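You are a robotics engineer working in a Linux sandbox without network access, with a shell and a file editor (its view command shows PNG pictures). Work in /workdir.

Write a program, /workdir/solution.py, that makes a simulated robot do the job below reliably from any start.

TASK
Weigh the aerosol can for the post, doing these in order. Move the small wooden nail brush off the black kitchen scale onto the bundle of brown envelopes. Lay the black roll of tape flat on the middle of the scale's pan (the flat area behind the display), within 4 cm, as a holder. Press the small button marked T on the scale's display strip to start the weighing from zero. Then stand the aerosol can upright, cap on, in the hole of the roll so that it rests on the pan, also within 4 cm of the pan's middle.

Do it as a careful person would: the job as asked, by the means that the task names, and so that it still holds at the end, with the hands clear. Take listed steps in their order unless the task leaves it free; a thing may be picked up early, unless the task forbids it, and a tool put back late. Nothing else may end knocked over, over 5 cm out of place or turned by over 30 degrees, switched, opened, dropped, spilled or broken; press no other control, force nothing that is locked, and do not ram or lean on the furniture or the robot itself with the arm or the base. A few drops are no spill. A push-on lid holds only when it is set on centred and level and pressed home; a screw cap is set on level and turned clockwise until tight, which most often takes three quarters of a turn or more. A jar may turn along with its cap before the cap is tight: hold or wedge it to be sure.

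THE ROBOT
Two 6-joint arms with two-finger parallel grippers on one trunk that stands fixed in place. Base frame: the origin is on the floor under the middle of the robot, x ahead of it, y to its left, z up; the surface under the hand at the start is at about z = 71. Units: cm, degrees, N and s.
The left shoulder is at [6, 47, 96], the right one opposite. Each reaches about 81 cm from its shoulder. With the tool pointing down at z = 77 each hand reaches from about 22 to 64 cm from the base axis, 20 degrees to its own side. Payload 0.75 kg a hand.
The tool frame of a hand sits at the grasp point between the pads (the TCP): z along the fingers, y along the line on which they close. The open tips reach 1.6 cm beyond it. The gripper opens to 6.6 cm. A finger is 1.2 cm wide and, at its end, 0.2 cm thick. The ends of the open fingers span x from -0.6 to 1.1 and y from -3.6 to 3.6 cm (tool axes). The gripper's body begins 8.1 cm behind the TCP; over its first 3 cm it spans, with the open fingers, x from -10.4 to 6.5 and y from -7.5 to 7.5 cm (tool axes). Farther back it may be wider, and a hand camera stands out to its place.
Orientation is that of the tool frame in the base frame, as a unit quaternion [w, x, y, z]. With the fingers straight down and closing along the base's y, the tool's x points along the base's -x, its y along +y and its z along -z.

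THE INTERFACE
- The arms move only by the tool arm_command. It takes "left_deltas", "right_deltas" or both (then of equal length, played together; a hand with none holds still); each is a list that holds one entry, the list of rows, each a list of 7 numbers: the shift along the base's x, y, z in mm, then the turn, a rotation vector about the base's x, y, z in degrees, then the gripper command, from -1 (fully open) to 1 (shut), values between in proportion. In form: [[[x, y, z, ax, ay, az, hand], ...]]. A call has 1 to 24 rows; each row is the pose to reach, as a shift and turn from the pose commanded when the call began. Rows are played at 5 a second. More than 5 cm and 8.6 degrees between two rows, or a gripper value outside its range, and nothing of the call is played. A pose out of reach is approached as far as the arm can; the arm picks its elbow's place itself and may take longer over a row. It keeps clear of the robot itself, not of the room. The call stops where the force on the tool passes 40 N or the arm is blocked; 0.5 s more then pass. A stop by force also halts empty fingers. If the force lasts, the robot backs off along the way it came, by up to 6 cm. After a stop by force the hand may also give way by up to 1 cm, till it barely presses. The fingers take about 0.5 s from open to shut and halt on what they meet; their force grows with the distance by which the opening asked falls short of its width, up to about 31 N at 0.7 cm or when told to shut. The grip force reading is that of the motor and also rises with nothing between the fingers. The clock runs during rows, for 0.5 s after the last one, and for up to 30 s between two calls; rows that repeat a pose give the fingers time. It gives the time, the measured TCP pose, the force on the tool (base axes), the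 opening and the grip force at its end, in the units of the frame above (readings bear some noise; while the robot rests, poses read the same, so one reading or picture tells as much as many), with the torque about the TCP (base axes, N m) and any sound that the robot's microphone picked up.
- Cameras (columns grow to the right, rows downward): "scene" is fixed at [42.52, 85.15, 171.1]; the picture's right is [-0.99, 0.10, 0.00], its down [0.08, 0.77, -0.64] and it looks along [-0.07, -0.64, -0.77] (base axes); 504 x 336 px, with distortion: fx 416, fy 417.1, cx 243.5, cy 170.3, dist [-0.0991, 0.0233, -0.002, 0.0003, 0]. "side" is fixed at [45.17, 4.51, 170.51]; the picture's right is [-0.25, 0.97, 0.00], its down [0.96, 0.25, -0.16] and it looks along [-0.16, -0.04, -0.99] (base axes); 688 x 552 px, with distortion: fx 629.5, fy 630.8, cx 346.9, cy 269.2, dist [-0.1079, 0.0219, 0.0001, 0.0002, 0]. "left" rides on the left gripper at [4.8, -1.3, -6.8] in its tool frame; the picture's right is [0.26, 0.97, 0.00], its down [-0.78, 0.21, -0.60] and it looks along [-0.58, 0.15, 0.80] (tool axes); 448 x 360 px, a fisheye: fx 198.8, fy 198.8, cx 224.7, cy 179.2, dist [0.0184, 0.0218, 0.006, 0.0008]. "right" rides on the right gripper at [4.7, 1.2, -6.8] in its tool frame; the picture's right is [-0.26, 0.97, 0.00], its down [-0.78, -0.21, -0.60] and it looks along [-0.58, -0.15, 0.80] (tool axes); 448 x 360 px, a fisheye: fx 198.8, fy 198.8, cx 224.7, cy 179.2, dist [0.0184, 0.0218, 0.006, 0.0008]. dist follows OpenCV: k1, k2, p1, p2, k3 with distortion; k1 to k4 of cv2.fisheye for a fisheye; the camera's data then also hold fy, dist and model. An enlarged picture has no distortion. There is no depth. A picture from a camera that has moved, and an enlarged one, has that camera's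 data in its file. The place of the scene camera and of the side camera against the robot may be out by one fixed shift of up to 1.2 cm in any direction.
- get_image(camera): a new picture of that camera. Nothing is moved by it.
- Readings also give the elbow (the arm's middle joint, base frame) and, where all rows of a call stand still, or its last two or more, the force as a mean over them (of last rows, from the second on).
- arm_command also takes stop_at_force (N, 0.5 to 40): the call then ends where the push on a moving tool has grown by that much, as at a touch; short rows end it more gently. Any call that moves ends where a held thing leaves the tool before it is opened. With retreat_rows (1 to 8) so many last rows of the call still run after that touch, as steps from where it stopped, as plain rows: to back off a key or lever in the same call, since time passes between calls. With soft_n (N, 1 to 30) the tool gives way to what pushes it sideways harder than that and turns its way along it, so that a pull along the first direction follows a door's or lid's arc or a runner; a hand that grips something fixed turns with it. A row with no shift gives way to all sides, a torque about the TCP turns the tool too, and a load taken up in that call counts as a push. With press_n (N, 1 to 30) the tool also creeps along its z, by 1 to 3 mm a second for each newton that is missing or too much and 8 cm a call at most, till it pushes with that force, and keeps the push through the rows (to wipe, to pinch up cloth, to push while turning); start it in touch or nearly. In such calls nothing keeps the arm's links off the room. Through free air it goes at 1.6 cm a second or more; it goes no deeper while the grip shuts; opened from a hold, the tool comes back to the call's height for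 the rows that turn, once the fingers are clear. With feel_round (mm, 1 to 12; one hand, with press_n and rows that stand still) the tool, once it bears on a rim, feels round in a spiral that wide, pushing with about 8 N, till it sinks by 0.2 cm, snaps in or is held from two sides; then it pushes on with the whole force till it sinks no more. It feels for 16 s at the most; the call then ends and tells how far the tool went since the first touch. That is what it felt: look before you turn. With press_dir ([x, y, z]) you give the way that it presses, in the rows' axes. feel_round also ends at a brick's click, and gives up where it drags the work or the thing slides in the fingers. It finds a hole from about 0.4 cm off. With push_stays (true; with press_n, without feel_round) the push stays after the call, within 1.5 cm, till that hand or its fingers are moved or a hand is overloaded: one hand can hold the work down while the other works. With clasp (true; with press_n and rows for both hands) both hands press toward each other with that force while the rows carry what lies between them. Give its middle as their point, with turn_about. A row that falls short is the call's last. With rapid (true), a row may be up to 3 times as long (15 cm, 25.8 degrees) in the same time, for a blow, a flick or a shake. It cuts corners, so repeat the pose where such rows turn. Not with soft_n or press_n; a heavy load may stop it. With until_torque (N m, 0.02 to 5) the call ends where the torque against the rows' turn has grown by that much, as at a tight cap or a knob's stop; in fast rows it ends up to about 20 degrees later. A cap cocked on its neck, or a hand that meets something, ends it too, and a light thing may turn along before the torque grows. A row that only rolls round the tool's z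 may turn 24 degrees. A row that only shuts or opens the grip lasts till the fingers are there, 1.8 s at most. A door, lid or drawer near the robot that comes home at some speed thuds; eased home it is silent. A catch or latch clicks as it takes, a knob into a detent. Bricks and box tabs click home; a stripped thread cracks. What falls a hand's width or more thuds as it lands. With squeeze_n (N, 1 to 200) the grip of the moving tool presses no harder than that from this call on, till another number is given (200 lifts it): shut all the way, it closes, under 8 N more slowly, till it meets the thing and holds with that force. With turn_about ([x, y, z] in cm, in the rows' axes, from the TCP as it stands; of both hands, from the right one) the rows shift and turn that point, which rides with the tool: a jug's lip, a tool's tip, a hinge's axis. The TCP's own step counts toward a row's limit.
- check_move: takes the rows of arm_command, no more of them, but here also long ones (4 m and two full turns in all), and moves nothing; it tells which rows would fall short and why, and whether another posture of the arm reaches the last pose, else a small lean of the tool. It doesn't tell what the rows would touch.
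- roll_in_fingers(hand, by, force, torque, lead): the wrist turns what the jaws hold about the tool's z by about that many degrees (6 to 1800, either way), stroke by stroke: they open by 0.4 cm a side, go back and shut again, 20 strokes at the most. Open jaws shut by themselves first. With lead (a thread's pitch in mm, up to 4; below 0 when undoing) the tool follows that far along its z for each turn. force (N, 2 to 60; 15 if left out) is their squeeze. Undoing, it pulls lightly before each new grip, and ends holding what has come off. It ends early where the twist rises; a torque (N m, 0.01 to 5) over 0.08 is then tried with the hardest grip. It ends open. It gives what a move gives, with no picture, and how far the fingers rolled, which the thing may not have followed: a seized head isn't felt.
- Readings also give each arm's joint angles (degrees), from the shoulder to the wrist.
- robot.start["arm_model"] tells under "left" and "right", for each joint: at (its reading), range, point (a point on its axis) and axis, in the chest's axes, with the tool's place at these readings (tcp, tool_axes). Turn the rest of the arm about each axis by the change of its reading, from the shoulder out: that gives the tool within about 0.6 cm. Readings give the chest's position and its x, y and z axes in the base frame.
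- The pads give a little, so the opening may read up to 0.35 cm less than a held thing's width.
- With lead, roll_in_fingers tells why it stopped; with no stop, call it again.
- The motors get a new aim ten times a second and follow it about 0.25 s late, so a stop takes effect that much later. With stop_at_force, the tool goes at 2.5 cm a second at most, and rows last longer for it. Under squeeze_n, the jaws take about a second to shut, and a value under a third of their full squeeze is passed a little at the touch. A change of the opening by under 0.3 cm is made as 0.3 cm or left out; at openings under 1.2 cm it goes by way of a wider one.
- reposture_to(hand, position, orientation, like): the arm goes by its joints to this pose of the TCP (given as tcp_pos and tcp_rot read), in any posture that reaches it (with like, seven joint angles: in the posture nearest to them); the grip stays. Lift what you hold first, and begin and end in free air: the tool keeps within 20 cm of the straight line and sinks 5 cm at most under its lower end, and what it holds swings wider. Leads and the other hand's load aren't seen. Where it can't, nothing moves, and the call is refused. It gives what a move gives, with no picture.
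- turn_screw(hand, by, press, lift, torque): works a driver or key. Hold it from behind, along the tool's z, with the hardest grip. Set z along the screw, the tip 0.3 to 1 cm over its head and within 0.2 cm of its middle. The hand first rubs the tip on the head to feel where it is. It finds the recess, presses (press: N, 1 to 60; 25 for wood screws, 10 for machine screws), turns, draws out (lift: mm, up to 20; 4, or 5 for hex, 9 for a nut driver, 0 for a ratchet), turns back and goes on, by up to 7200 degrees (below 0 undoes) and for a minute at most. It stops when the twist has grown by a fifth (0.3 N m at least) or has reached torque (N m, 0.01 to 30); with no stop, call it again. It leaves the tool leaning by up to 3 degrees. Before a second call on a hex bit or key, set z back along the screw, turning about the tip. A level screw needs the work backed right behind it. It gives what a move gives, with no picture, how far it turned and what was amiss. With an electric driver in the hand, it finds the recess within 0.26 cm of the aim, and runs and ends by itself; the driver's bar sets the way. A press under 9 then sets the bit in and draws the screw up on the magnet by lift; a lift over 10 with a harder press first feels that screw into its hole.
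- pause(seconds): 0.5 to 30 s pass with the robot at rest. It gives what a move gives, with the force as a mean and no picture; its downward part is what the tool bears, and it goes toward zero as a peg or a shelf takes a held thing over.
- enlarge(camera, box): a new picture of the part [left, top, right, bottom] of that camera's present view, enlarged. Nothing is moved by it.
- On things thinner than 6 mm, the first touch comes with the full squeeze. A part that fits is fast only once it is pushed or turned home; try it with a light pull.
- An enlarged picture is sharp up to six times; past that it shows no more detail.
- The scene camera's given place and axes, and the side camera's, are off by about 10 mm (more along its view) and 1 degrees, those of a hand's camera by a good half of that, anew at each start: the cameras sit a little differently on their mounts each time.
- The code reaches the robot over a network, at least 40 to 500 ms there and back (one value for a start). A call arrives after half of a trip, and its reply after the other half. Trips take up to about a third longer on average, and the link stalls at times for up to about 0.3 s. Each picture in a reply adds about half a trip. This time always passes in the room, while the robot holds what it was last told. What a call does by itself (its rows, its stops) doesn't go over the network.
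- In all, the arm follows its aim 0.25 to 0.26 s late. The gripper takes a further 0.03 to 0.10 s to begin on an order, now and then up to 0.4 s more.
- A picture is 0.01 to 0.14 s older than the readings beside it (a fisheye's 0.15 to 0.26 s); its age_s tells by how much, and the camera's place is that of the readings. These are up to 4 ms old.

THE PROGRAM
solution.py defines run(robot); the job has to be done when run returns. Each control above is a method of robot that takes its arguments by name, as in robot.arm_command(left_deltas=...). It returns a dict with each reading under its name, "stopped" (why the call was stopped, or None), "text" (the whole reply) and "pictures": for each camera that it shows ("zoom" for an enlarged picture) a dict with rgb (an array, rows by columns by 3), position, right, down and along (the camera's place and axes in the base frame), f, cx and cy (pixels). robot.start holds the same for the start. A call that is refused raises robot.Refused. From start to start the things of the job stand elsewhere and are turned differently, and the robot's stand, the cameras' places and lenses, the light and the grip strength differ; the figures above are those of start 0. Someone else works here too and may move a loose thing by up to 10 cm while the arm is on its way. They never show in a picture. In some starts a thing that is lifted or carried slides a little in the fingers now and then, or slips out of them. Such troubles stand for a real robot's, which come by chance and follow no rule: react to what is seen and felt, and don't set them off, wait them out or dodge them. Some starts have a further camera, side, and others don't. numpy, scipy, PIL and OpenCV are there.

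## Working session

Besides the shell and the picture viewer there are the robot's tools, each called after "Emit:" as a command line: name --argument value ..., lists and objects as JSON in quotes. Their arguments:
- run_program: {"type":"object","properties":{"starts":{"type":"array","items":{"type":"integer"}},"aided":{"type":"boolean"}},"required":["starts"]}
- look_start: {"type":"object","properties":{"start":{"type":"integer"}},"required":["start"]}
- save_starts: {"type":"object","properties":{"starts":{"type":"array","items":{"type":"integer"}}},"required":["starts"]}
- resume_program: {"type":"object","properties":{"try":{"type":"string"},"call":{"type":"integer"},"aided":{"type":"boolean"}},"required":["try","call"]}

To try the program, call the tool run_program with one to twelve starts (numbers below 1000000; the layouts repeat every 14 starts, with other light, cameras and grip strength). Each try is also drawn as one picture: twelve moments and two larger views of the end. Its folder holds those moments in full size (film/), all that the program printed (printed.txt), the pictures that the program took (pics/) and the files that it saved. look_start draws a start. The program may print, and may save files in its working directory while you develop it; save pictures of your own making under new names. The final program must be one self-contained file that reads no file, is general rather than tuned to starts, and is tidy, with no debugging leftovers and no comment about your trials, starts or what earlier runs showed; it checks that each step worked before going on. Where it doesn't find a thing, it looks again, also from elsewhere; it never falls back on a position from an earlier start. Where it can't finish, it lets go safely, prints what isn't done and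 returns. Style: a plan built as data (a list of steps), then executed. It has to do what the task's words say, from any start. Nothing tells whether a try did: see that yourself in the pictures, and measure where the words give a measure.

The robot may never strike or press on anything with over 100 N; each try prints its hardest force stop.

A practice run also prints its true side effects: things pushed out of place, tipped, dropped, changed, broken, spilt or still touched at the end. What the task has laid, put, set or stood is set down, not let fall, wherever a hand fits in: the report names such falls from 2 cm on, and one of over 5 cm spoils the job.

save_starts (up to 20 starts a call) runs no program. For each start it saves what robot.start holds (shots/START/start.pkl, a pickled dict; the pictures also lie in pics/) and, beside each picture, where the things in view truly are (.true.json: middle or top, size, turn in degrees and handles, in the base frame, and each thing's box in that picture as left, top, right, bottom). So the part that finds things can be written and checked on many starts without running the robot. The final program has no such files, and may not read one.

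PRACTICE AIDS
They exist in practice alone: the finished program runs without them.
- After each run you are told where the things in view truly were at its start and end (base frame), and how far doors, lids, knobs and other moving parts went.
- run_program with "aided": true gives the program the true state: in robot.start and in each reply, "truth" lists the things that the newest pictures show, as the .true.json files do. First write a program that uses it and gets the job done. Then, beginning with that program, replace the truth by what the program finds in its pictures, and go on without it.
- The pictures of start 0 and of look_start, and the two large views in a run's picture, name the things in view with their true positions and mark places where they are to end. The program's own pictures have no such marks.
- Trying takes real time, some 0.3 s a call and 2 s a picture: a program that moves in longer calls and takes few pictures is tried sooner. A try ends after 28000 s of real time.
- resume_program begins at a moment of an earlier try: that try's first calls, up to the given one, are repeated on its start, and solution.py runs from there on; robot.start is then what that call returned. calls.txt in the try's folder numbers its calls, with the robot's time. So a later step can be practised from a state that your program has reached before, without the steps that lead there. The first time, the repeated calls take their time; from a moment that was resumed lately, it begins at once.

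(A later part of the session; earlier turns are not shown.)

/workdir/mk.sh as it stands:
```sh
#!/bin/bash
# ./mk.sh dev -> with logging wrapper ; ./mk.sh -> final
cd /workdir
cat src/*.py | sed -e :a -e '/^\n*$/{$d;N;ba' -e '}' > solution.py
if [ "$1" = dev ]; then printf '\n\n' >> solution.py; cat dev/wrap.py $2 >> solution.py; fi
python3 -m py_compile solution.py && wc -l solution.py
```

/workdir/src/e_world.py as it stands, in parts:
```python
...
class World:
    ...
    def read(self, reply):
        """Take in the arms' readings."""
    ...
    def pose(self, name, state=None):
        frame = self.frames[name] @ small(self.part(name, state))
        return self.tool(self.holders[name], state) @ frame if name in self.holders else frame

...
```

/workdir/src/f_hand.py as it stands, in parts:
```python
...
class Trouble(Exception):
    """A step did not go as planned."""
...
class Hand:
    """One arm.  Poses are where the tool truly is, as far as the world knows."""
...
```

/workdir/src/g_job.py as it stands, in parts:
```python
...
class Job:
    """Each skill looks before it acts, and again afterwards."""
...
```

Emit:
run_program --starts '[0,1,3,4,5,6,7,8,9,10,11,12]' --aided true

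```text
start 0: the program ran to its end; ended at 205 s after 117 calls; force stops 0; side effects: none; picture: runs/016_start0/film.png
truly, at the start (base frame, cm): nail brush middle [38.5, 4.0, 74.5], turned -89.0 degrees; bundle of envelopes middle [46.2, 25.5, 71.7], turned -135.0 degrees; duct tape middle [36.6, -27.3, 73.4], turned -4.0 degrees; kitchen scale pan top [43.8, 0.0, 72.8], turned -90.0 degrees; kitchen scale tare button middle [33.4, -5.5, 72.9], slid to -0.0 (shut 0.0, open 0.2); air freshener can middle [52.4, -18.9, 80.7], turned 127.0 degrees; lid middle [52.4, -18.9, 90.0], turned 127.0 degrees; kitchen scale middle [42.0, 0.0, 71.9], turned -90.0 degrees; front short carton flap middle [77.5, -27.1, 85.5], turned to -0.0 degrees (shut 0.0, open 160.0)
truly, at the end (base frame, cm): nail brush middle [46.4, 25.4, 74.1], turned -39.0 degrees; bundle of envelopes middle [46.2, 25.5, 71.7], turned -135.0 degrees; duct tape middle [43.6, 0.1, 75.2], turned 69.0 degrees; kitchen scale pan top [43.8, 0.0, 72.8], turned -90.0 degrees; kitchen scale tare button middle [33.4, -5.5, 72.9], slid to -0.0 (shut 0.0, open 0.2); air freshener can middle [43.4, 0.3, 82.5], turned 146.0 degrees
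truly, parts that move: kitchen scale tare button slides from 0 (shut) to 2 (open) mm: -0 at the start, -0 to 1 on the way, -0 at the end; front short carton flap turns from 0 (shut) to 160 (open) degrees: -0 at the start, -0 to -0 on the way, -0 at the end; shoe box lid turns from 0 (shut) to 165 (open) degrees: -0 at the start, -0 to -0 on the way, -0 at the end; left long carton flap turns from 0 (shut) to 160 (open) degrees: 0 at the start, 0 to 0 on the way, 0 at the end; right long carton flap turns from 0 (shut) to 160 (open) degrees: 0 at the start, 0 to 0 on the way, 0 at the end
t 204.6 cpu 19 calls 117 pics 57 troubles 0

start 1: the program ran to its end; ended at 180 s after 115 calls; force stops 0; side effects: none; picture: runs/016_start1/film.png
truly, at the start (base frame, cm): nail brush middle [37.7, 5.4, 74.5], turned -168.0 degrees; bundle of envelopes middle [40.1, 36.8, 71.7], turned 77.0 degrees; duct tape middle [28.4, -30.7, 73.4], turned 110.0 degrees; kitchen scale pan top [38.8, 0.0, 72.8], turned -90.0 degrees; kitchen scale tare button middle [28.4, -5.5, 72.9], slid to -0.0 (shut 0.0, open 0.2); air freshener can middle [47.1, -24.1, 80.7], turned -172.0 degrees; lid middle [47.1, -24.1, 90.0], turned -172.0 degrees; kitchen scale middle [37.0, 0.0, 71.9], turned -90.0 degrees; front short carton flap middle [72.5, -27.1, 85.5], turned to -0.0 degrees (shut 0.0, open 160.0)
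truly, at the end (base frame, cm): nail brush middle [40.0, 36.7, 74.1], turned -179.0 degrees; bundle of envelopes middle [40.2, 36.8, 71.7], turned 77.0 degrees; duct tape middle [38.4, -0.1, 75.2], turned 67.0 degrees; kitchen scale pan top [38.8, 0.0, 72.8], turned -90.0 degrees; kitchen scale tare button middle [28.4, -5.5, 72.9], slid to -0.0 (shut 0.0, open 0.2); air freshener can middle [38.4, 0.2, 82.5], turned -143.0 degrees; lid middle [38.4, 0.2, 91.8], turned -143.0 degrees
truly, parts that move: kitchen scale tare button slides from 0 (shut) to 2 (open) mm: -0 at the start, -0 to 0.9 on the way, -0 at the end; front short carton flap turns from 0 (shut) to 160 (open) degrees: -0 at the start, -0 to -0 on the way, -0 at the end; left long carton flap turns from 0 (shut) to 160 (open) degrees: 0 at the start, 0 to 0 on the way, 0 at the end; right long carton flap turns from 0 (shut) to 160 (open) degrees: 0 at the start, 0 to 0 on the way, 0 at the end
t 179.9 cpu 19 calls 115 pics 57 troubles 0

start 3: the program ran to its end; ended at 201 s after 122 calls; force stops 0; side effects: none; picture: runs/016_start3/film.png
truly, at the start (base frame, cm): nail brush middle [47.3, 6.7, 74.5], turned 18.0 degrees; bundle of envelopes middle [60.0, 30.1, 71.7], turned 178.0 degrees; duct tape middle [39.5, -22.8, 73.4], turned 126.0 degrees; kitchen scale pan top [48.8, 5.0, 72.8], turned -90.0 degrees; kitchen scale tare button middle [38.4, -0.5, 72.9], slid to -0.0 (shut 0.0, open 0.2); air freshener can middle [62.7, -19.8, 80.7], turned -17.0 degrees; lid middle [62.7, -19.8, 90.0], turned -17.0 degrees; kitchen scale middle [47.0, 5.0, 71.9], turned -90.0 degrees
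truly, at the end (base frame, cm): nail brush middle [60.1, 30.1, 74.1], turned 21.0 degrees; bundle of envelopes middle [60.1, 30.1, 71.7], turned 178.0 degrees; duct tape middle [48.8, 4.9, 75.2], turned 53.0 degrees; kitchen scale pan top [48.8, 5.0, 72.8], turned -90.0 degrees; kitchen scale tare button middle [38.4, -0.5, 72.9], slid to -0.0 (shut 0.0, open 0.2); air freshener can middle [48.8, 5.2, 82.5], turned 2.0 degrees; lid middle [48.8, 5.2, 91.8], turned 2.0 degrees
truly, parts that move: kitchen scale tare button slides from 0 (shut) to 2 (open) mm: -0 at the start, -0 to 2 on the way, -0 at the end; front short carton flap turns from 0 (shut) to 160 (open) degrees: -0 at the start, -0 to -0 on the way, -0 at the end; shoe box lid turns from 0 (shut) to 165 (open) degrees: -0 at the start, -0 to -0 on the way, -0 at the end; left long carton flap turns from 0 (shut) to 160 (open) degrees: 0 at the start, 0 to 0 on the way, 0 at the end; right long carton flap turns from 0 (shut) to 160 (open) degrees: 0 at the start, 0 to 0 on the way, 0 at the end
t 200.2 cpu 21 calls 122 pics 60 troubles 0

start 4: the program ran to its end; ended at 170 s after 117 calls; force stops 0; side effects: none; picture: runs/016_start4/film.png
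truly, at the start (base frame, cm): nail brush middle [38.8, 10.2, 74.5], turned 14.0 degrees; bundle of envelopes middle [48.3, 31.0, 71.7], turned -159.0 degrees; duct tape middle [33.6, -15.2, 73.4], turned 30.0 degrees; kitchen scale pan top [43.8, 5.0, 72.8], turned -90.0 degrees; kitchen scale tare button middle [33.4, -0.5, 72.9], slid to -0.0 (shut 0.0, open 0.2); air freshener can middle [56.4, -16.1, 80.7], turned 44.0 degrees; lid middle [56.4, -16.1, 90.0], turned 44.0 degrees; kitchen scale middle [42.0, 5.0, 71.9], turned -90.0 degrees; front short carton flap middle [77.5, -22.1, 85.5], turned to -0.0 degrees (shut 0.0, open 160.0)
truly, at the end (base frame, cm): nail brush middle [48.3, 30.9, 74.1], turned 19.0 degrees; bundle of envelopes middle [48.3, 31.0, 71.7], turned -159.0 degrees; duct tape middle [43.6, 4.9, 75.2], turned 87.0 degrees; kitchen scale pan top [43.8, 5.0, 72.8], turned -90.0 degrees; kitchen scale tare button middle [33.4, -0.5, 72.9], slid to -0.0 (shut 0.0, open 0.2); air freshener can middle [43.5, 5.2, 82.5], turned 63.0 degrees; lid middle [43.5, 5.2, 91.8], turned 63.0 degrees
truly, parts that move: kitchen scale tare button slides from 0 (shut) to 2 (open) mm: -0 at the start, -0 to 2 on the way, -0 at the end; front short carton flap turns from 0 (shut) to 160 (open) degrees: -0 at the start, -0 to -0 on the way, -0 at the end; shoe box lid turns from 0 (shut) to 165 (open) degrees: -0 at the start, -0 to -0 on the way, -0 at the end; left long carton flap turns from 0 (shut) to 160 (open) degrees: 0 at the start, 0 to 0 on the way, 0 at the end; right long carton flap turns from 0 (shut) to 160 (open) degrees: 0 at the start, 0 to 0 on the way, 0 at the end
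t 170.2 cpu 19 calls 117 pics 57 troubles 0

start 5: the program ran to its end; ended at 173 s after 120 calls; force stops 0; side effects: none; picture: runs/016_start5/film.png
truly, at the start (base frame, cm): nail brush middle [38.7, -6.6, 74.5], turned 131.0 degrees; bundle of envelopes middle [44.9, 33.4, 71.7], turned 86.0 degrees; duct tape middle [33.6, -20.9, 73.4], turned -95.0 degrees; kitchen scale pan top [43.8, -5.0, 72.8], turned -90.0 degrees; kitchen scale tare button middle [33.4, -10.5, 72.9], slid to -0.0 (shut 0.0, open 0.2); air freshener can middle [60.5, -24.8, 80.7], turned 2.0 degrees; lid middle [60.5, -24.8, 90.0], turned 2.0 degrees; kitchen scale middle [42.0, -5.0, 71.9], turned -90.0 degrees
truly, at the end (base frame, cm): nail brush middle [45.0, 33.2, 74.1], turned 109.0 degrees; bundle of envelopes middle [45.1, 33.3, 71.7], turned 87.0 degrees; duct tape middle [43.5, -5.0, 75.2], turned -114.0 degrees; kitchen scale pan top [43.8, -5.0, 72.8], turned -90.0 degrees; kitchen scale tare button middle [33.4, -10.5, 72.9], slid to -0.0 (shut 0.0, open 0.2); air freshener can middle [43.4, -4.7, 82.5], turned 34.0 degrees
truly, parts that move: kitchen scale tare button slides from 0 (shut) to 2 (open) mm: -0 at the start, -0 to 0.9 on the way, -0 at the end; front short carton flap turns from 0 (shut) to 160 (open) degrees: -0 at the start, -0 to -0 on the way, -0 at the end; left long carton flap turns from 0 (shut) to 160 (open) degrees: 0 at the start, 0 to 0 on the way, 0 at the end; right long carton flap turns from 0 (shut) to 160 (open) degrees: 0 at the start, 0 to 0 on the way, 0 at the end
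t 173.1 cpu 21 calls 120 pics 60 troubles 0

start 6: the program ran to its end; ended at 174 s after 121 calls; force stops 0; side effects: none; picture: runs/016_start6/film.png
truly, at the start (base frame, cm): nail brush middle [47.4, 9.7, 74.5], turned -7.0 degrees; bundle of envelopes middle [63.2, 28.8, 71.7], turned 59.0 degrees; duct tape middle [45.4, -16.5, 73.4], turned 50.0 degrees; kitchen scale pan top [48.8, 5.0, 72.8], turned -90.0 degrees; kitchen scale tare button middle [38.4, -0.5, 72.9], slid to -0.0 (shut 0.0, open 0.2); air freshener can middle [67.5, -17.7, 80.7], turned 9.0 degrees; lid middle [67.5, -17.7, 90.0], turned 9.0 degrees; kitchen scale middle [47.0, 5.0, 71.9], turned -90.0 degrees; front short carton flap middle [82.5, -22.1, 85.5], turned to -0.0 degrees (shut 0.0, open 160.0)
truly, at the end (base frame, cm): nail brush middle [63.3, 28.7, 74.1], turned -12.0 degrees; bundle of envelopes middle [63.2, 28.8, 71.7], turned 59.0 degrees; duct tape middle [49.0, 5.0, 75.2], turned 16.0 degrees; kitchen scale pan top [48.8, 5.0, 72.8], turned -90.0 degrees; kitchen scale tare button middle [38.4, -0.5, 72.9], slid to -0.0 (shut 0.0, open 0.2); air freshener can middle [49.2, 5.1, 82.5], turned 39.0 degrees; lid middle [49.2, 5.1, 91.8], turned 39.0 degrees
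truly, parts that move: kitchen scale tare button slides from 0 (shut) to 2 (open) mm: -0 at the start, -0 to 1.7 on the way, -0 at the end; front short carton flap turns from 0 (shut) to 160 (open) degrees: -0 at the start, -0 to -0 on the way, -0 at the end; shoe box lid turns from 0 (shut) to 165 (open) degrees: -0 at the start, -0 to -0 on the way, -0 at the end; left long carton flap turns from 0 (shut) to 160 (open) degrees: 0 at the start, 0 to 0 on the way, 0 at the end; right long carton flap turns from 0 (shut) to 160 (open) degrees: 0 at the start, 0 to 0 on the way, 0 at the end
t 174.0 cpu 19 calls 121 pics 59 troubles 0

start 7: the program ran to its end; ended at 206 s after 114 calls; force stops 0; side effects: none; picture: runs/016_start7/film.png
truly, at the start (base frame, cm): nail brush middle [36.1, -2.3, 74.5], turned -77.0 degrees; bundle of envelopes middle [49.7, 18.8, 71.7], turned 23.0 degrees; duct tape middle [39.6, -25.2, 73.4], turned 40.0 degrees; kitchen scale pan top [43.8, -5.0, 72.8], turned -90.0 degrees; kitchen scale tare button middle [33.4, -10.5, 72.9], slid to -0.0 (shut 0.0, open 0.2); air freshener can middle [60.7, -25.3, 80.7], turned 71.0 degrees; lid middle [60.7, -25.3, 90.0], turned 71.0 degrees; kitchen scale middle [42.0, -5.0, 71.9], turned -90.0 degrees; front short carton flap middle [77.5, -32.1, 85.5], turned to -0.0 degrees (shut 0.0, open 160.0)
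truly, at the end (base frame, cm): nail brush middle [49.7, 18.9, 74.1], turned -39.0 degrees; bundle of envelopes middle [49.7, 18.8, 71.7], turned 23.0 degrees; duct tape middle [44.2, -5.1, 75.2], turned 26.0 degrees; kitchen scale pan top [43.8, -5.0, 72.8], turned -90.0 degrees; kitchen scale tare button middle [33.4, -10.5, 72.9], slid to -0.0 (shut 0.0, open 0.2); air freshener can middle [44.3, -4.8, 82.5], turned 102.0 degrees
truly, parts that move: kitchen scale tare button slides from 0 (shut) to 2 (open) mm: -0 at the start, -0 to 1.4 on the way, -0 at the end; front short carton flap turns from 0 (shut) to 160 (open) degrees: -0 at the start, -0 to -0 on the way, -0 at the end; shoe box lid turns from 0 (shut) to 165 (open) degrees: -0 at the start, -0 to -0 on the way, -0 at the end; left long carton flap turns from 0 (shut) to 160 (open) degrees: 0 at the start, 0 to 0 on the way, 0 at the end; right long carton flap turns from 0 (shut) to 160 (open) degrees: 0 at the start, 0 to 0 on the way, 0 at the end
t 204.9 cpu 20 calls 114 pics 57 troubles 0

start 8: the program ran to its end; ended at 175 s after 120 calls; force stops 0; side effects: none; picture: runs/016_start8/film.png
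truly, at the start (base frame, cm): nail brush middle [45.3, 1.2, 74.5], turned -21.0 degrees; bundle of envelopes middle [57.8, 19.1, 71.7], turned 177.0 degrees; duct tape middle [35.1, -31.2, 73.4], turned -15.0 degrees; kitchen scale pan top [43.8, 0.0, 72.8], turned -90.0 degrees; kitchen scale tare button middle [33.4, -5.5, 72.9], slid to -0.0 (shut 0.0, open 0.2); air freshener can middle [46.5, -27.5, 80.7], turned 0.0 degrees; lid middle [46.5, -27.5, 90.0], turned 0.0 degrees; kitchen scale middle [42.0, 0.0, 71.9], turned -90.0 degrees; front short carton flap middle [77.5, -27.1, 85.5], turned to -0.0 degrees (shut 0.0, open 160.0)
truly, at the end (base frame, cm): nail brush middle [58.8, 19.2, 74.1], turned -20.0 degrees; bundle of envelopes middle [57.8, 19.1, 71.7], turned 177.0 degrees; duct tape middle [43.6, -0.1, 75.2], turned 67.0 degrees; kitchen scale pan top [43.8, 0.0, 72.8], turned -90.0 degrees; kitchen scale tare button middle [33.4, -5.5, 72.9], slid to -0.0 (shut 0.0, open 0.2); air freshener can middle [43.4, 0.1, 82.5], turned 32.0 degrees
truly, parts that move: kitchen scale tare button slides from 0 (shut) to 2 (open) mm: -0 at the start, -0 to 0.7 on the way, -0 at the end; front short carton flap turns from 0 (shut) to 160 (open) degrees: -0 at the start, -0 to -0 on the way, -0 at the end; shoe box lid turns from 0 (shut) to 165 (open) degrees: -0 at the start, -0 to -0 on the way, -0 at the end
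t 174.8 cpu 21 calls 120 pics 57 troubles 0

start 9: the program ran to its end; ended at 172 s after 124 calls; force stops 0; side effects: none; picture: runs/016_start9/film.png
truly, at the start (base frame, cm): nail brush middle [49.4, 0.6, 74.5], turned 175.0 degrees; bundle of envelopes middle [41.3, 21.3, 71.7], turned -56.0 degrees; duct tape middle [32.6, -22.1, 73.4], turned -161.0 degrees; kitchen scale pan top [43.8, -5.0, 72.8], turned -90.0 degrees; kitchen scale tare button middle [33.4, -10.5, 72.9], slid to -0.0 (shut 0.0, open 0.2); air freshener can middle [47.1, -31.0, 80.7], turned 138.0 degrees; lid middle [47.1, -31.0, 90.0], turned 138.0 degrees; kitchen scale middle [42.0, -5.0, 71.9], turned -90.0 degrees; front short carton flap middle [77.5, -32.1, 85.5], turned to -0.0 degrees (shut 0.0, open 160.0)
truly, at the end (base frame, cm): nail brush middle [41.3, 21.3, 74.1], turned -100.0 degrees; bundle of envelopes middle [41.3, 21.3, 71.7], turned -56.0 degrees; duct tape middle [43.0, -5.2, 75.2], turned 136.0 degrees; kitchen scale pan top [43.8, -5.0, 72.8], turned -90.0 degrees; kitchen scale tare button middle [33.4, -10.5, 72.9], slid to -0.0 (shut 0.0, open 0.2); air freshener can middle [43.1, -5.2, 82.5], turned 177.0 degrees
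truly, parts that move: kitchen scale tare button slides from 0 (shut) to 2 (open) mm: -0 at the start, -0 to 1.2 on the way, -0 at the end; front short carton flap turns from 0 (shut) to 160 (open) degrees: -0 at the start, -0 to -0 on the way, -0 at the end; shoe box lid turns from 0 (shut) to 165 (open) degrees: -0 at the start, -0 to -0 on the way, -0 at the end
t 171.9 cpu 21 calls 124 pics 61 troubles 0

start 10: the program ran to its end; ended at 194 s after 126 calls; force stops 0; side effects: none; picture: runs/016_start10/film.png
truly, at the start (base frame, cm): nail brush middle [49.1, 9.3, 74.5], turned 46.0 degrees; bundle of envelopes middle [48.0, 30.0, 71.7], turned -166.0 degrees; duct tape middle [33.7, -21.2, 73.4], turned 58.0 degrees; kitchen scale pan top [43.8, 5.0, 72.8], turned -90.0 degrees; kitchen scale tare button middle [33.4, -0.5, 72.9], slid to -0.0 (shut 0.0, open 0.2); air freshener can middle [58.2, -3.6, 80.7], turned -173.0 degrees; lid middle [58.2, -3.6, 90.0], turned -173.0 degrees; kitchen scale middle [42.0, 5.0, 71.9], turned -90.0 degrees
truly, at the end (base frame, cm): nail brush middle [48.2, 29.8, 74.1], turned 40.0 degrees; bundle of envelopes middle [48.0, 30.0, 71.7], turned -166.0 degrees; duct tape middle [42.9, 4.7, 75.2], turned -3.0 degrees; kitchen scale pan top [43.8, 5.0, 72.8], turned -90.0 degrees; kitchen scale tare button middle [33.4, -0.5, 72.9], slid to -0.0 (shut 0.0, open 0.2); air freshener can middle [42.8, 4.8, 82.5], turned -163.0 degrees; lid middle [42.8, 4.8, 91.8], turned -163.0 degrees
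truly, parts that move: kitchen scale tare button slides from 0 (shut) to 2 (open) mm: -0 at the start, -0 to 1 on the way, -0 at the end; shoe box lid turns from 0 (shut) to 165 (open) degrees: -0 at the start, -0 to -0 on the way, -0 at the end; front short carton flap turns from 0 (shut) to 160 (open) degrees: -0 at the start, -0 to -0 on the way, -0 at the end; left long carton flap turns from 0 (shut) to 160 (open) degrees: 0 at the start, 0 to 0 on the way, 0 at the end; right long carton flap turns from 0 (shut) to 160 (open) degrees: 0 at the start, 0 to 0 on the way, 0 at the end
t 193.8 cpu 21 calls 126 pics 61 troubles 0

start 11: the program ran to its end; ended at 224 s after 157 calls; force stops 0; side effects: none; picture: runs/016_start11/film.png
truly, at the start (base frame, cm): nail brush middle [46.9, 0.3, 74.5], turned 8.0 degrees; bundle of envelopes middle [48.4, 32.6, 71.7], turned -124.0 degrees; duct tape middle [40.4, -29.3, 73.4], turned -26.0 degrees; kitchen scale pan top [48.8, -5.0, 72.8], turned -90.0 degrees; kitchen scale tare button middle [38.4, -10.5, 72.9], slid to -0.0 (shut 0.0, open 0.2); air freshener can middle [55.4, -22.4, 80.7], turned -36.0 degrees; lid middle [55.4, -22.4, 90.0], turned -36.0 degrees; kitchen scale middle [47.0, -5.0, 71.9], turned -90.0 degrees
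truly, at the end (base frame, cm): nail brush middle [48.7, 32.7, 74.1], turned 90.0 degrees; bundle of envelopes middle [48.4, 32.6, 71.7], turned -124.0 degrees; duct tape middle [49.0, -4.9, 75.2], turned -55.0 degrees; kitchen scale pan top [48.8, -5.0, 72.8], turned -90.0 degrees; kitchen scale tare button middle [38.4, -10.5, 72.9], slid to -0.0 (shut 0.0, open 0.2); air freshener can middle [49.0, -4.7, 82.5], turned -14.0 degrees
truly, parts that move: kitchen scale tare button slides from 0 (shut) to 2 (open) mm: -0 at the start, -0 to 2 on the way, -0 at the end; shoe box lid turns from 0 (shut) to 165 (open) degrees: -0 at the start, -0 to -0 on the way, -0 at the end; front short carton flap turns from 0 (shut) to 160 (open) degrees: -0 at the start, -0 to -0 on the way, -0 at the end; left long carton flap turns from 0 (shut) to 160 (open) degrees: 0 at the start, 0 to 0 on the way, 0 at the end
Trouble: the left hand was stopped in row 8 (left hand): the held thing left the tool; the commanded pose is now the measured one
Trouble: the left hand was stopped in row 5 (left hand): the held thing left the tool; the commanded pose is now the measured one
t 223.9 cpu 28 calls 157 pics 76 troubles 2

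start 12: the program ran to its end; ended at 189 s after 122 calls; force stops 0; side effects: none; picture: runs/016_start12/film.png
truly, at the start (base frame, cm): nail brush middle [36.0, 1.8, 74.5], turned 129.0 degrees; bundle of envelopes middle [46.3, 32.3, 71.7], turned 163.0 degrees; duct tape middle [31.4, -25.3, 73.4], turned -47.0 degrees; kitchen scale pan top [38.8, 5.0, 72.8], turned -90.0 degrees; kitchen scale tare button middle [28.4, -0.5, 72.9], slid to -0.0 (shut 0.0, open 0.2); air freshener can middle [58.2, -8.6, 80.7], turned -10.0 degrees; lid middle [58.2, -8.6, 90.0], turned -10.0 degrees; kitchen scale middle [37.0, 5.0, 71.9], turned -90.0 degrees; shoe box lid middle [83.6, 29.4, 83.5], turned to -0.0 degrees (shut 0.0, open 165.0); front short carton flap middle [72.5, -22.1, 85.5], turned to -0.0 degrees (shut 0.0, open 160.0); shoe box middle [83.5, 30.9, 77.4], turned -88.0 degrees
truly, at the end (base frame, cm): nail brush middle [46.3, 32.3, 74.1], turned 160.0 degrees; bundle of envelopes middle [46.3, 32.3, 71.7], turned 163.0 degrees; duct tape middle [38.6, 5.0, 75.2], turned 40.0 degrees; kitchen scale pan top [38.8, 5.0, 72.8], turned -90.0 degrees; kitchen scale tare button middle [28.4, -0.5, 72.9], slid to -0.0 (shut 0.0, open 0.2); air freshener can middle [38.7, 5.2, 82.5], turned 13.0 degrees; lid middle [38.7, 5.2, 91.8], turned 13.0 degrees
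truly, parts that move: kitchen scale tare button slides from 0 (shut) to 2 (open) mm: -0 at the start, -0 to 1.1 on the way, -0 at the end; shoe box lid turns from 0 (shut) to 165 (open) degrees: -0 at the start, -0 to -0 on the way, -0 at the end; front short carton flap turns from 0 (shut) to 160 (open) degrees: -0 at the start, -0 to -0 on the way, -0 at the end; left long carton flap turns from 0 (shut) to 160 (open) degrees: 0 at the start, 0 to 0 on the way, 0 at the end; right long carton flap turns from 0 (shut) to 160 (open) degrees: 0 at the start, 0 to 0 on the way, 0 at the end
t 188.9 cpu 22 calls 122 pics 61 troubles 0
```

```bash
cd /workdir; cat > dev/f_high.py <<'E'
_g0=grasps; _N={'n':0}
def grasps(name):
    o,a=_g0(name)
    if name=='can':
        _N['n']+=1
        if _N['n']==1: o=pose((0,0,4.2))@o
    return o,a
E
./mk.sh dev dev/f_high.py
```

```text
1523 solution.py
```

Emit:
run_program --starts '[2,10,12]' --aided true

```text
start 2: the program ran to its end; ended at 251 s after 171 calls; force stops 0; side effects: none; picture: runs/017_start2/film.png
truly, at the start (base frame, cm): nail brush middle [43.5, -3.1, 74.5], turned 95.0 degrees; bundle of envelopes middle [53.3, 22.5, 71.7], turned -109.0 degrees; duct tape middle [41.4, -29.4, 73.4], turned 97.0 degrees; kitchen scale pan top [48.8, 0.0, 72.8], turned -90.0 degrees; kitchen scale tare button middle [38.4, -5.5, 72.9], slid to -0.0 (shut 0.0, open 0.2); air freshener can middle [69.4, -17.2, 80.7], turned 128.0 degrees; kitchen scale middle [47.0, 0.0, 71.9], turned -90.0 degrees; lid middle [69.4, -17.2, 90.0], turned 128.0 degrees; front short carton flap middle [82.5, -27.1, 85.5], turned to -0.0 degrees (shut 0.0, open 160.0)
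truly, at the end (base frame, cm): nail brush middle [53.5, 22.5, 74.1], turned 120.0 degrees; bundle of envelopes middle [53.3, 22.5, 71.7], turned -109.0 degrees; duct tape middle [48.6, -0.1, 75.2], turned 59.0 degrees; kitchen scale pan top [48.8, 0.0, 72.8], turned -90.0 degrees; kitchen scale tare button middle [38.4, -5.5, 72.9], slid to -0.0 (shut 0.0, open 0.2); air freshener can middle [48.6, -0.1, 82.5], turned 159.0 degrees
truly, parts that move: kitchen scale tare button slides from 0 (shut) to 2 (open) mm: -0 at the start, -0 to 0.7 on the way, -0 at the end; front short carton flap turns from 0 (shut) to 160 (open) degrees: -0 at the start, -0 to -0 on the way, -0 at the end; shoe box lid turns from 0 (shut) to 165 (open) degrees: -0 at the start, -0 to -0 on the way, -0 at the end; left long carton flap turns from 0 (shut) to 160 (open) degrees: 0 at the start, 0 to 0 on the way, 0 at the end; right long carton flap turns from 0 (shut) to 160 (open) degrees: 0 at the start, 0 to 0 on the way, 0 at the end
Trouble: the can slid too far down in the fingers
t 250.2 cpu 39 calls 171 pics 97 troubles 1

start 10: the program ran to its end; ended at 256 s after 176 calls; force stops 0; side effects: none; picture: runs/017_start10/film.png
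truly, at the start (base frame, cm): nail brush middle [49.1, 9.3, 74.5], turned 46.0 degrees; bundle of envelopes middle [48.0, 30.0, 71.7], turned -166.0 degrees; duct tape middle [33.7, -21.2, 73.4], turned 58.0 degrees; kitchen scale pan top [43.8, 5.0, 72.8], turned -90.0 degrees; kitchen scale tare button middle [33.4, -0.5, 72.9], slid to -0.0 (shut 0.0, open 0.2); air freshener can middle [58.2, -3.6, 80.7], turned -173.0 degrees; lid middle [58.2, -3.6, 90.0], turned -173.0 degrees; kitchen scale middle [42.0, 5.0, 71.9], turned -90.0 degrees
truly, at the end (base frame, cm): nail brush middle [48.2, 30.0, 74.1], turned 20.0 degrees; bundle of envelopes middle [48.0, 30.0, 71.7], turned -166.0 degrees; duct tape middle [43.0, 4.9, 75.2], turned -5.0 degrees; kitchen scale pan top [43.8, 5.0, 72.8], turned -90.0 degrees; kitchen scale tare button middle [33.4, -0.5, 72.9], slid to -0.0 (shut 0.0, open 0.2); air freshener can middle [42.9, 4.9, 82.5], turned -155.0 degrees; lid middle [42.9, 4.9, 91.8], turned -155.0 degrees
truly, parts that move: kitchen scale tare button slides from 0 (shut) to 2 (open) mm: -0 at the start, -0 to 1 on the way, -0 at the end; shoe box lid turns from 0 (shut) to 165 (open) degrees: -0 at the start, -0 to -0 on the way, -0 at the end; left long carton flap turns from 0 (shut) to 160 (open) degrees: 0 at the start, 0 to 0 on the way, 0 at the end; right long carton flap turns from 0 (shut) to 160 (open) degrees: 0 at the start, 0 to 0 on the way, 0 at the end; front short carton flap turns from 0 (shut) to 160 (open) degrees: -0 at the start, -0 to -0 on the way, -0 at the end
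Trouble: the can slid too far down in the fingers
t 254.4 cpu 38 calls 176 pics 97 troubles 1

start 12: the program ran to its end; ended at 253 s after 172 calls; force stops 0; side effects: none; picture: runs/017_start12/film.png
truly, at the start (base frame, cm): nail brush middle [36.0, 1.8, 74.5], turned 129.0 degrees; bundle of envelopes middle [46.3, 32.3, 71.7], turned 163.0 degrees; duct tape middle [31.4, -25.3, 73.4], turned -47.0 degrees; kitchen scale pan top [38.8, 5.0, 72.8], turned -90.0 degrees; kitchen scale tare button middle [28.4, -0.5, 72.9], slid to -0.0 (shut 0.0, open 0.2); air freshener can middle [58.2, -8.6, 80.7], turned -10.0 degrees; lid middle [58.2, -8.6, 90.0], turned -10.0 degrees; kitchen scale middle [37.0, 5.0, 71.9], turned -90.0 degrees; shoe box lid middle [83.6, 29.4, 83.5], turned to -0.0 degrees (shut 0.0, open 165.0); front short carton flap middle [72.5, -22.1, 85.5], turned to -0.0 degrees (shut 0.0, open 160.0); shoe box middle [83.5, 30.9, 77.4], turned -88.0 degrees
truly, at the end (base frame, cm): nail brush middle [46.6, 32.2, 74.1], turned 171.0 degrees; bundle of envelopes middle [46.3, 32.3, 71.7], turned 163.0 degrees; duct tape middle [38.6, 5.0, 75.2], turned 30.0 degrees; kitchen scale pan top [38.8, 5.0, 72.8], turned -90.0 degrees; kitchen scale tare button middle [28.4, -0.5, 72.9], slid to -0.0 (shut 0.0, open 0.2); air freshener can middle [38.7, 5.1, 82.5], turned 11.0 degrees; lid middle [38.7, 5.1, 91.8], turned 11.0 degrees
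truly, parts that move: kitchen scale tare button slides from 0 (shut) to 2 (open) mm: -0 at the start, -0 to 1.3 on the way, -0 at the end; shoe box lid turns from 0 (shut) to 165 (open) degrees: -0 at the start, -0 to -0 on the way, -0 at the end; front short carton flap turns from 0 (shut) to 160 (open) degrees: -0 at the start, -0 to -0 on the way, -0 at the end; left long carton flap turns from 0 (shut) to 160 (open) degrees: 0 at the start, 0 to 0 on the way, 0 at the end; right long carton flap turns from 0 (shut) to 160 (open) degrees: 0 at the start, 0 to 0 on the way, 0 at the end
Trouble: the can slid too far down in the fingers
t 252.0 cpu 38 calls 172 pics 97 troubles 1
```

```bash
cd /workdir
cat > dev/f_drop.py <<'E'
# lose the load once, part way through its carry
WHAT='can'; SHARE=0.35
_c0=Job.carry; _cm0=Hand.command; _N={'armed':False,'done':False}
def _carry(job,hand,spot):
    _N['armed']= hand.load==WHAT and not _N['done']
    _c0(job,hand,spot)
def _command(h,rows):
    if _N['armed'] and h.load==WHAT and len(rows)>4:
        _N['armed']=False; _N['done']=True; k=max(2,int(len(rows)*SHARE))
        rr=[[*map(float,r),1.0] for r in rows[:k]]; rr[-1][6]=-1.0
        rr+=[[*map(float,r),-1.0] for r in rows[k:k+2]]
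        h.robot.arm_command(**{h.name+'_deltas':[rr]})
        rep=h.robot.arm_command(**{h.name+'_deltas':[[[0,0,0,0,0,0,1.0]]*3]}); h.world.read(rep); h.slack=np.zeros(6)
        raise Trouble('test fault: load let go')
    _cm0(h,rows)
Job.carry=_carry; Hand.command=_command
E
./mk.sh dev dev/f_drop.py
```

```text
1532 solution.py
```

Emit:
run_program --starts '[2,5,8]' --aided true

```text
start 2: the program ran to its end; ended at 510 s after 319 calls; force stops 0; side effects: polish aerosol tipped; polish aerosol on the floor; polish aerosol/cap on the floor; polish aerosol was dropped, not set down; picture: runs/018_start2/film.png
truly, at the start (base frame, cm): nail brush middle [43.5, -3.1, 74.5], turned 95.0 degrees; bundle of envelopes middle [53.3, 22.5, 71.7], turned -109.0 degrees; duct tape middle [41.4, -29.4, 73.4], turned 97.0 degrees; kitchen scale pan top [48.8, 0.0, 72.8], turned -90.0 degrees; kitchen scale tare button middle [38.4, -5.5, 72.9], slid to -0.0 (shut 0.0, open 0.2); air freshener can middle [69.4, -17.2, 80.7], turned 128.0 degrees; kitchen scale middle [47.0, 0.0, 71.9], turned -90.0 degrees; lid middle [69.4, -17.2, 90.0], turned 128.0 degrees; front short carton flap middle [82.5, -27.1, 85.5], turned to -0.0 degrees (shut 0.0, open 160.0)
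truly, at the end (base frame, cm): nail brush middle [53.5, 22.5, 74.1], turned 119.0 degrees; bundle of envelopes middle [53.3, 22.5, 71.7], turned -109.0 degrees; duct tape middle [45.1, 3.8, 75.2], turned 61.0 degrees; kitchen scale pan top [48.8, 0.0, 72.8], turned -90.0 degrees; kitchen scale tare button middle [38.4, -5.5, 72.9], slid to -0.0 (shut 0.0, open 0.2); air freshener can middle [39.9, -139.7, 2.9], turned -69.0 degrees
truly, parts that move: kitchen scale tare button slides from 0 (shut) to 2 (open) mm: -0 at the start, -0 to 0.8 on the way, -0 at the end; front short carton flap turns from 0 (shut) to 160 (open) degrees: -0 at the start, -0 to -0 on the way, -0 at the end; shoe box lid turns from 0 (shut) to 165 (open) degrees: -0 at the start, -0 to -0 on the way, -0 at the end; left long carton flap turns from 0 (shut) to 160 (open) degrees: 0 at the start, 0 to 0 on the way, 0 at the end; right long carton flap turns from 0 (shut) to 160 (open) degrees: 0 at the start, 0 to 0 on the way, 0 at the end
Trouble: test fault: load let go
Trouble: the can is nowhere to be seen
Trouble: the can is nowhere to be seen
Trouble: the can is nowhere to be seen
Trouble: the can is nowhere to be seen
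Trouble: the can is nowhere to be seen
Trouble: the can is nowhere to be seen
Trouble: the can is nowhere to be seen
Not done: find the things
Not done: move the nail brush onto the envelopes
Not done: lay the roll of tape on the middle of the pan
Not done: stand the can in the roll
Not done: take the hands away and look it all over
t 509.7 cpu 41 calls 319 pics 157 troubles 8

start 5: the program ran to its end; ended at 474 s after 320 calls; force stops 0; side effects: polish aerosol tipped; polish aerosol was dropped, not set down; picture: runs/018_start5/film.png
truly, at the start (base frame, cm): nail brush middle [38.7, -6.6, 74.5], turned 131.0 degrees; bundle of envelopes middle [44.9, 33.4, 71.7], turned 86.0 degrees; duct tape middle [33.6, -20.9, 73.4], turned -95.0 degrees; kitchen scale pan top [43.8, -5.0, 72.8], turned -90.0 degrees; kitchen scale tare button middle [33.4, -10.5, 72.9], slid to -0.0 (shut 0.0, open 0.2); air freshener can middle [60.5, -24.8, 80.7], turned 2.0 degrees; lid middle [60.5, -24.8, 90.0], turned 2.0 degrees; kitchen scale middle [42.0, -5.0, 71.9], turned -90.0 degrees
truly, at the end (base frame, cm): nail brush middle [45.1, 33.3, 74.1], turned -141.0 degrees; bundle of envelopes middle [45.0, 33.4, 71.7], turned 86.0 degrees; duct tape middle [39.9, -1.4, 75.2], turned -115.0 degrees; kitchen scale pan top [43.8, -5.0, 72.8], turned -90.0 degrees; kitchen scale tare button middle [33.4, -10.5, 72.9], slid to -0.0 (shut 0.0, open 0.2); air freshener can middle [50.6, -11.6, 77.1], turned 18.0 degrees
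truly, parts that move: kitchen scale tare button slides from 0 (shut) to 2 (open) mm: -0 at the start, -0 to 0.9 on the way, -0 at the end; front short carton flap turns from 0 (shut) to 160 (open) degrees: -0 at the start, -0 to -0 on the way, -0 at the end; left long carton flap turns from 0 (shut) to 160 (open) degrees: 0 at the start, 0 to 0 on the way, 0 at the end; right long carton flap turns from 0 (shut) to 160 (open) degrees: 0 at the start, 0 to 0 on the way, 0 at the end; shoe box lid turns from 0 (shut) to 165 (open) degrees: -0 at the start, -0 to -0 on the way, -0 at the end
Trouble: test fault: load let go
Trouble: the can is nowhere to be seen
Trouble: the can is nowhere to be seen
Trouble: the can is nowhere to be seen
Trouble: the can is nowhere to be seen
Trouble: the can is nowhere to be seen
Trouble: the can is nowhere to be seen
Trouble: the can is nowhere to be seen
Not done: find the things
Not done: move the nail brush onto the envelopes
Not done: lay the roll of tape on the middle of the pan
Not done: stand the can in the roll
Not done: take the hands away and look it all over
t 473.6 cpu 43 calls 320 pics 157 troubles 8

start 8: the program ran to its end; ended at 348 s after 359 calls; force stops 0; side effects: polish aerosol tipped; picture: runs/018_start8/film.png
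truly, at the start (base frame, cm): nail brush middle [45.3, 1.2, 74.5], turned -21.0 degrees; bundle of envelopes middle [57.8, 19.1, 71.7], turned 177.0 degrees; duct tape middle [35.1, -31.2, 73.4], turned -15.0 degrees; kitchen scale pan top [43.8, 0.0, 72.8], turned -90.0 degrees; kitchen scale tare button middle [33.4, -5.5, 72.9], slid to -0.0 (shut 0.0, open 0.2); air freshener can middle [46.5, -27.5, 80.7], turned 0.0 degrees; lid middle [46.5, -27.5, 90.0], turned 0.0 degrees; kitchen scale middle [42.0, 0.0, 71.9], turned -90.0 degrees; front short carton flap middle [77.5, -27.1, 85.5], turned to -0.0 degrees (shut 0.0, open 160.0)
truly, at the end (base frame, cm): nail brush middle [58.2, 19.0, 74.1], turned -12.0 degrees; bundle of envelopes middle [57.8, 19.1, 71.7], turned 177.0 degrees; duct tape middle [43.5, 0.8, 75.2], turned 56.0 degrees; kitchen scale pan top [43.8, 0.0, 72.8], turned -90.0 degrees; kitchen scale tare button middle [33.4, -5.5, 72.9], slid to -0.0 (shut 0.0, open 0.2); air freshener can middle [39.4, -8.6, 78.2], turned 5.0 degrees
truly, parts that move: kitchen scale tare button slides from 0 (shut) to 2 (open) mm: -0 at the start, -0 to 1 on the way, -0 at the end; front short carton flap turns from 0 (shut) to 160 (open) degrees: -0 at the start, -0 to -0 on the way, -0 at the end; shoe box lid turns from 0 (shut) to 165 (open) degrees: -0 at the start, -0 to -0 on the way, -0 at the end
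Trouble: test fault: load let go
Trouble: the can isn't where it is looked for
Trouble: the can isn't where it is looked for
Trouble: the can isn't where it is looked for
Trouble: the can isn't where it is looked for
t 347.6 cpu 98 calls 359 pics 257 troubles 5
```

View /workdir/runs/018_start8/film.png

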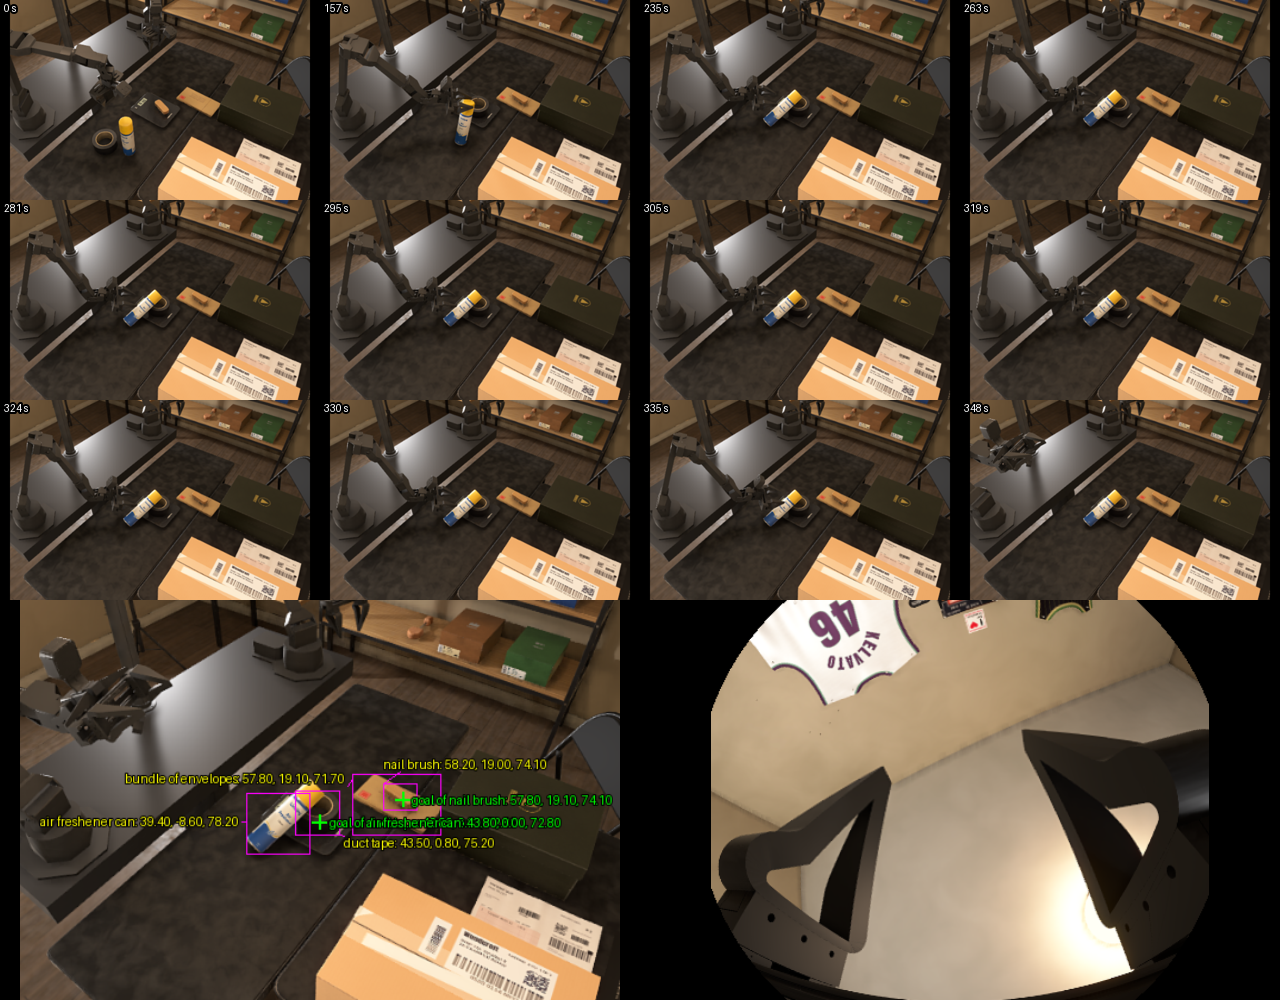

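```bash
cd /workdir; grep -n "TROUBLE\|====" runs/018_start8/log.txt | head -30; grep -n "can" runs/018_start8/log.txt | sed -E 's/ +/ /g' | cut -c1-130 | awk -F: '$1>0' | tail -75 | head -70
```

```text
1:   0.0 ==== prepare
36:  18.0 ==== move brush
130:  56.9 ==== move tape
195:  94.8 ==== tare
237: 117.8 ==== move can
289: 150.5 TROUBLE test fault: load let go
303: 156.7 ==== move can
406: 203.0 ==== move can
590: 237.9 TROUBLE the can isn't where it is looked for
592: 242.5 ==== move can
775: 271.6 TROUBLE the can isn't where it is looked for
777: 276.2 ==== move can
960: 304.9 TROUBLE the can isn't where it is looked for
962: 309.6 ==== move can
1144: 338.4 TROUBLE the can isn't where it is looked for
1146: 342.9 ==== withdraw
957: 304.9 p211 scene can False 0.32/1.00 [42.04 -3.2 72.8 ] err [2.64 5.4 4.35] tilt 0/61
958: 304.9 put can [41.96 -3.1 72.8 ] 
959: 304.9 p212 side can True 0.70/0.96 [42.04 -3.2 72.8 ] err [2.64 5.4 4.35] tilt 0/61
960: 304.9 TROUBLE the can isn't where it is looked for
962: 309.6 ==== move can
963: 309.6 == pick can
964: 309.6 == close_in can
968: 309.6 p213 scene can False 0.29/1.00 [42.04 -3.2 72.8 ] err [2.64 5.4 4.35] tilt 0/61
973: 309.6 put can [41.98 -3.06 72.8 ] 
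974: 309.6 p214 side can True 0.71/0.95 [42.04 -3.2 72.8 ] err [2.64 5.4 4.35] tilt 0/61
981: 312.7 p215 scene can False 0.30/1.00 [42.04 -3.2 72.8 ] err [2.64 5.4 4.35] tilt 0/61
986: 312.7 put can [41.95 -3.09 72.8 ] 
987: 312.7 p216 side can True 0.71/0.95 [42.04 -3.2 72.8 ] err [2.64 5.4 4.35] tilt 0/61
990: 312.7 p217 right can False 0.33/0.94 [42.04 -3.2 72.8 ] err [2.64 5.4 4.35] tilt 0/61
991: 312.7 == find can
992: 312.7 p218 scene can False 0.32/1.00 [42.04 -3.2 72.8 ] err [2.64 5.4 4.35] tilt 0/61
993: 312.7 put can [42. -3.07 72.8 ] 
994: 312.7 p219 side can True 0.70/0.95 [42.04 -3.2 72.8 ] err [2.64 5.4 4.35] tilt 0/61
998: 312.7 p220 scene can False 0.31/1.00 [42.04 -3.2 72.8 ] err [2.64 5.4 4.35] tilt 0/61
1003: 312.7 put can [42. -3.07 72.8 ] 
1004: 312.7 p221 side can True 0.69/0.95 [42.04 -3.2 72.8 ] err [2.64 5.4 4.35] tilt 0/61
1011: 317.7 p222 scene can False 0.32/1.00 [42.04 -3.2 72.8 ] err [2.64 5.4 4.35] tilt 0/61
1016: 317.7 put can [41.99 -3.07 72.8 ] 
1017: 317.7 p223 side can True 0.71/0.95 [42.04 -3.2 72.8 ] err [2.64 5.4 4.35] tilt 0/61
1020: 317.7 p224 right can False 0.30/0.94 [42.04 -3.2 72.8 ] err [2.64 5.4 4.35] tilt 0/61
1021: 317.7 == find can
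1022: 317.7 p225 scene can False 0.35/1.00 [42.04 -3.2 72.8 ] err [2.64 5.4 4.35] tilt 0/61
1023: 317.7 put can [41.96 -3.09 72.8 ] 
1024: 317.7 p226 side can True 0.70/0.96 [42.04 -3.2 72.8 ] err [2.64 5.4 4.35] tilt 0/61
1028: 317.7 p227 scene can False 0.34/1.00 [42.04 -3.2 72.8 ] err [2.64 5.4 4.35] tilt 0/61
1033: 317.7 put can [41.97 -3.08 72.8 ] 
1034: 317.7 p228 side can True 0.70/0.95 [42.04 -3.2 72.8 ] err [2.64 5.4 4.35] tilt 0/61
1041: 322.8 p229 scene can False 0.31/1.00 [42.04 -3.2 72.8 ] err [2.64 5.4 4.35] tilt 0/61
1046: 322.8 put can [41.98 -3.07 72.8 ] 
1047: 322.8 p230 side can True 0.71/0.95 [42.04 -3.2 72.8 ] err [2.64 5.4 4.35] tilt 0/61
1050: 322.8 p231 right can False 0.28/0.93 [42.04 -3.2 72.8 ] err [2.64 5.4 4.35] tilt 0/61
1051: 322.8 == find can
1052: 322.8 p232 scene can False 0.31/1.00 [42.04 -3.2 72.8 ] err [2.64 5.4 4.35] tilt 0/61
1053: 322.8 put can [41.97 -3.09 72.8 ] 
1054: 322.8 p233 side can True 0.70/0.95 [42.04 -3.2 72.8 ] err [2.64 5.4 4.35] tilt 0/61
1058: 322.8 p234 scene can False 0.30/1.00 [42.04 -3.2 72.8 ] err [2.64 5.4 4.35] tilt 0/61
1063: 322.8 put can [41.99 -3.06 72.8 ] 
1064: 322.8 p235 side can True 0.70/0.95 [42.04 -3.2 72.8 ] err [2.64 5.4 4.35] tilt 0/61
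1071: 327.8 p236 scene can False 0.32/1.00 [42.04 -3.2 72.8 ] err [2.64 5.4 4.35] tilt 0/61
1076: 327.8 put can [41.98 -3.07 72.8 ] 
1077: 327.8 p237 side can True 0.70/0.96 [42.04 -3.2 72.8 ] err [2.64 5.4 4.35] tilt 0/61
1080: 327.8 p238 right can False 0.29/0.93 [42.04 -3.2 72.8 ] err [2.64 5.4 4.35] tilt 0/61
1081: 327.8 == find can
1082: 327.8 p239 scene can False 0.32/1.00 [42.04 -3.2 72.8 ] err [2.64 5.4 4.35] tilt 0/61
1083: 327.8 put can [42. -3.05 72.8 ] 
1084: 327.8 p240 side can True 0.71/0.95 [42.04 -3.2 72.8 ] err [2.64 5.4 4.35] tilt 0/61
1088: 327.8 p241 scene can False 0.33/1.00 [42.04 -3.2 72.8 ] err [2.64 5.4 4.35] tilt 0/61
1093: 327.8 p242 side can True 0.70/0.96 [42.85 0.15 72.8 ] err [3.43 8.76 4.35] tilt 0/61
1100: 333.0 p243 scene can False 0.29/1.00 [42.85 0.15 72.8 ] err [3.43 8.76 4.35] tilt 0/61
1105: 333.0 put can [41.96 -3.19 72.8 ] 
1106: 333.0 put can [41.96 -3.19 72.8 ] 
1107: 333.0 p244 side can True 0.69/0.95 [41.96 -3.19 72.8 ] err [2.56 5.41 4.35] tilt 0/61
1110: 333.0 p245 right can False 0.36/0.81 [41.96 -3.19 72.8 ] err [2.56 5.41 4.35] tilt 0/61
1111: 333.0 == find can
1112: 333.0 p246 scene can False 0.29/1.00 [41.96 -3.19 72.8 ] err [2.56 5.41 4.35] tilt 0/61
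1113: 333.0 put can [41.96 -3.13 72.8 ] 
1114: 333.0 p247 side can True 0.70/0.95 [41.96 -3.19 72.8 ] err [2.56 5.41 4.35] tilt 0/61
1118: 333.0 p248 scene can False 0.29/1.00 [41.96 -3.19 72.8 ] err [2.56 5.41 4.35] tilt 0/61
1123: 333.0 put can [42. -2.86 72.8 ] 
1124: 333.0 p249 side can True 0.72/0.95 [41.96 -3.19 72.8 ] err [2.56 5.41 4.35] tilt 0/61
1131: 338.4 p250 scene can False 0.29/1.00 [41.96 -3.19 72.8 ] err [2.56 5.41 4.35] tilt 0/61
1136: 338.4 put can [41.94 -3.15 72.8 ] 
1137: 338.4 p251 side can True 0.70/0.95 [41.96 -3.19 72.8 ] err [2.56 5.41 4.35] tilt 0/61
1140: 338.4 p252 right can False 0.32/0.89 [41.96 -3.19 72.8 ] err [2.56 5.41 4.35] tilt 0/61
1141: 338.4 == find can
```

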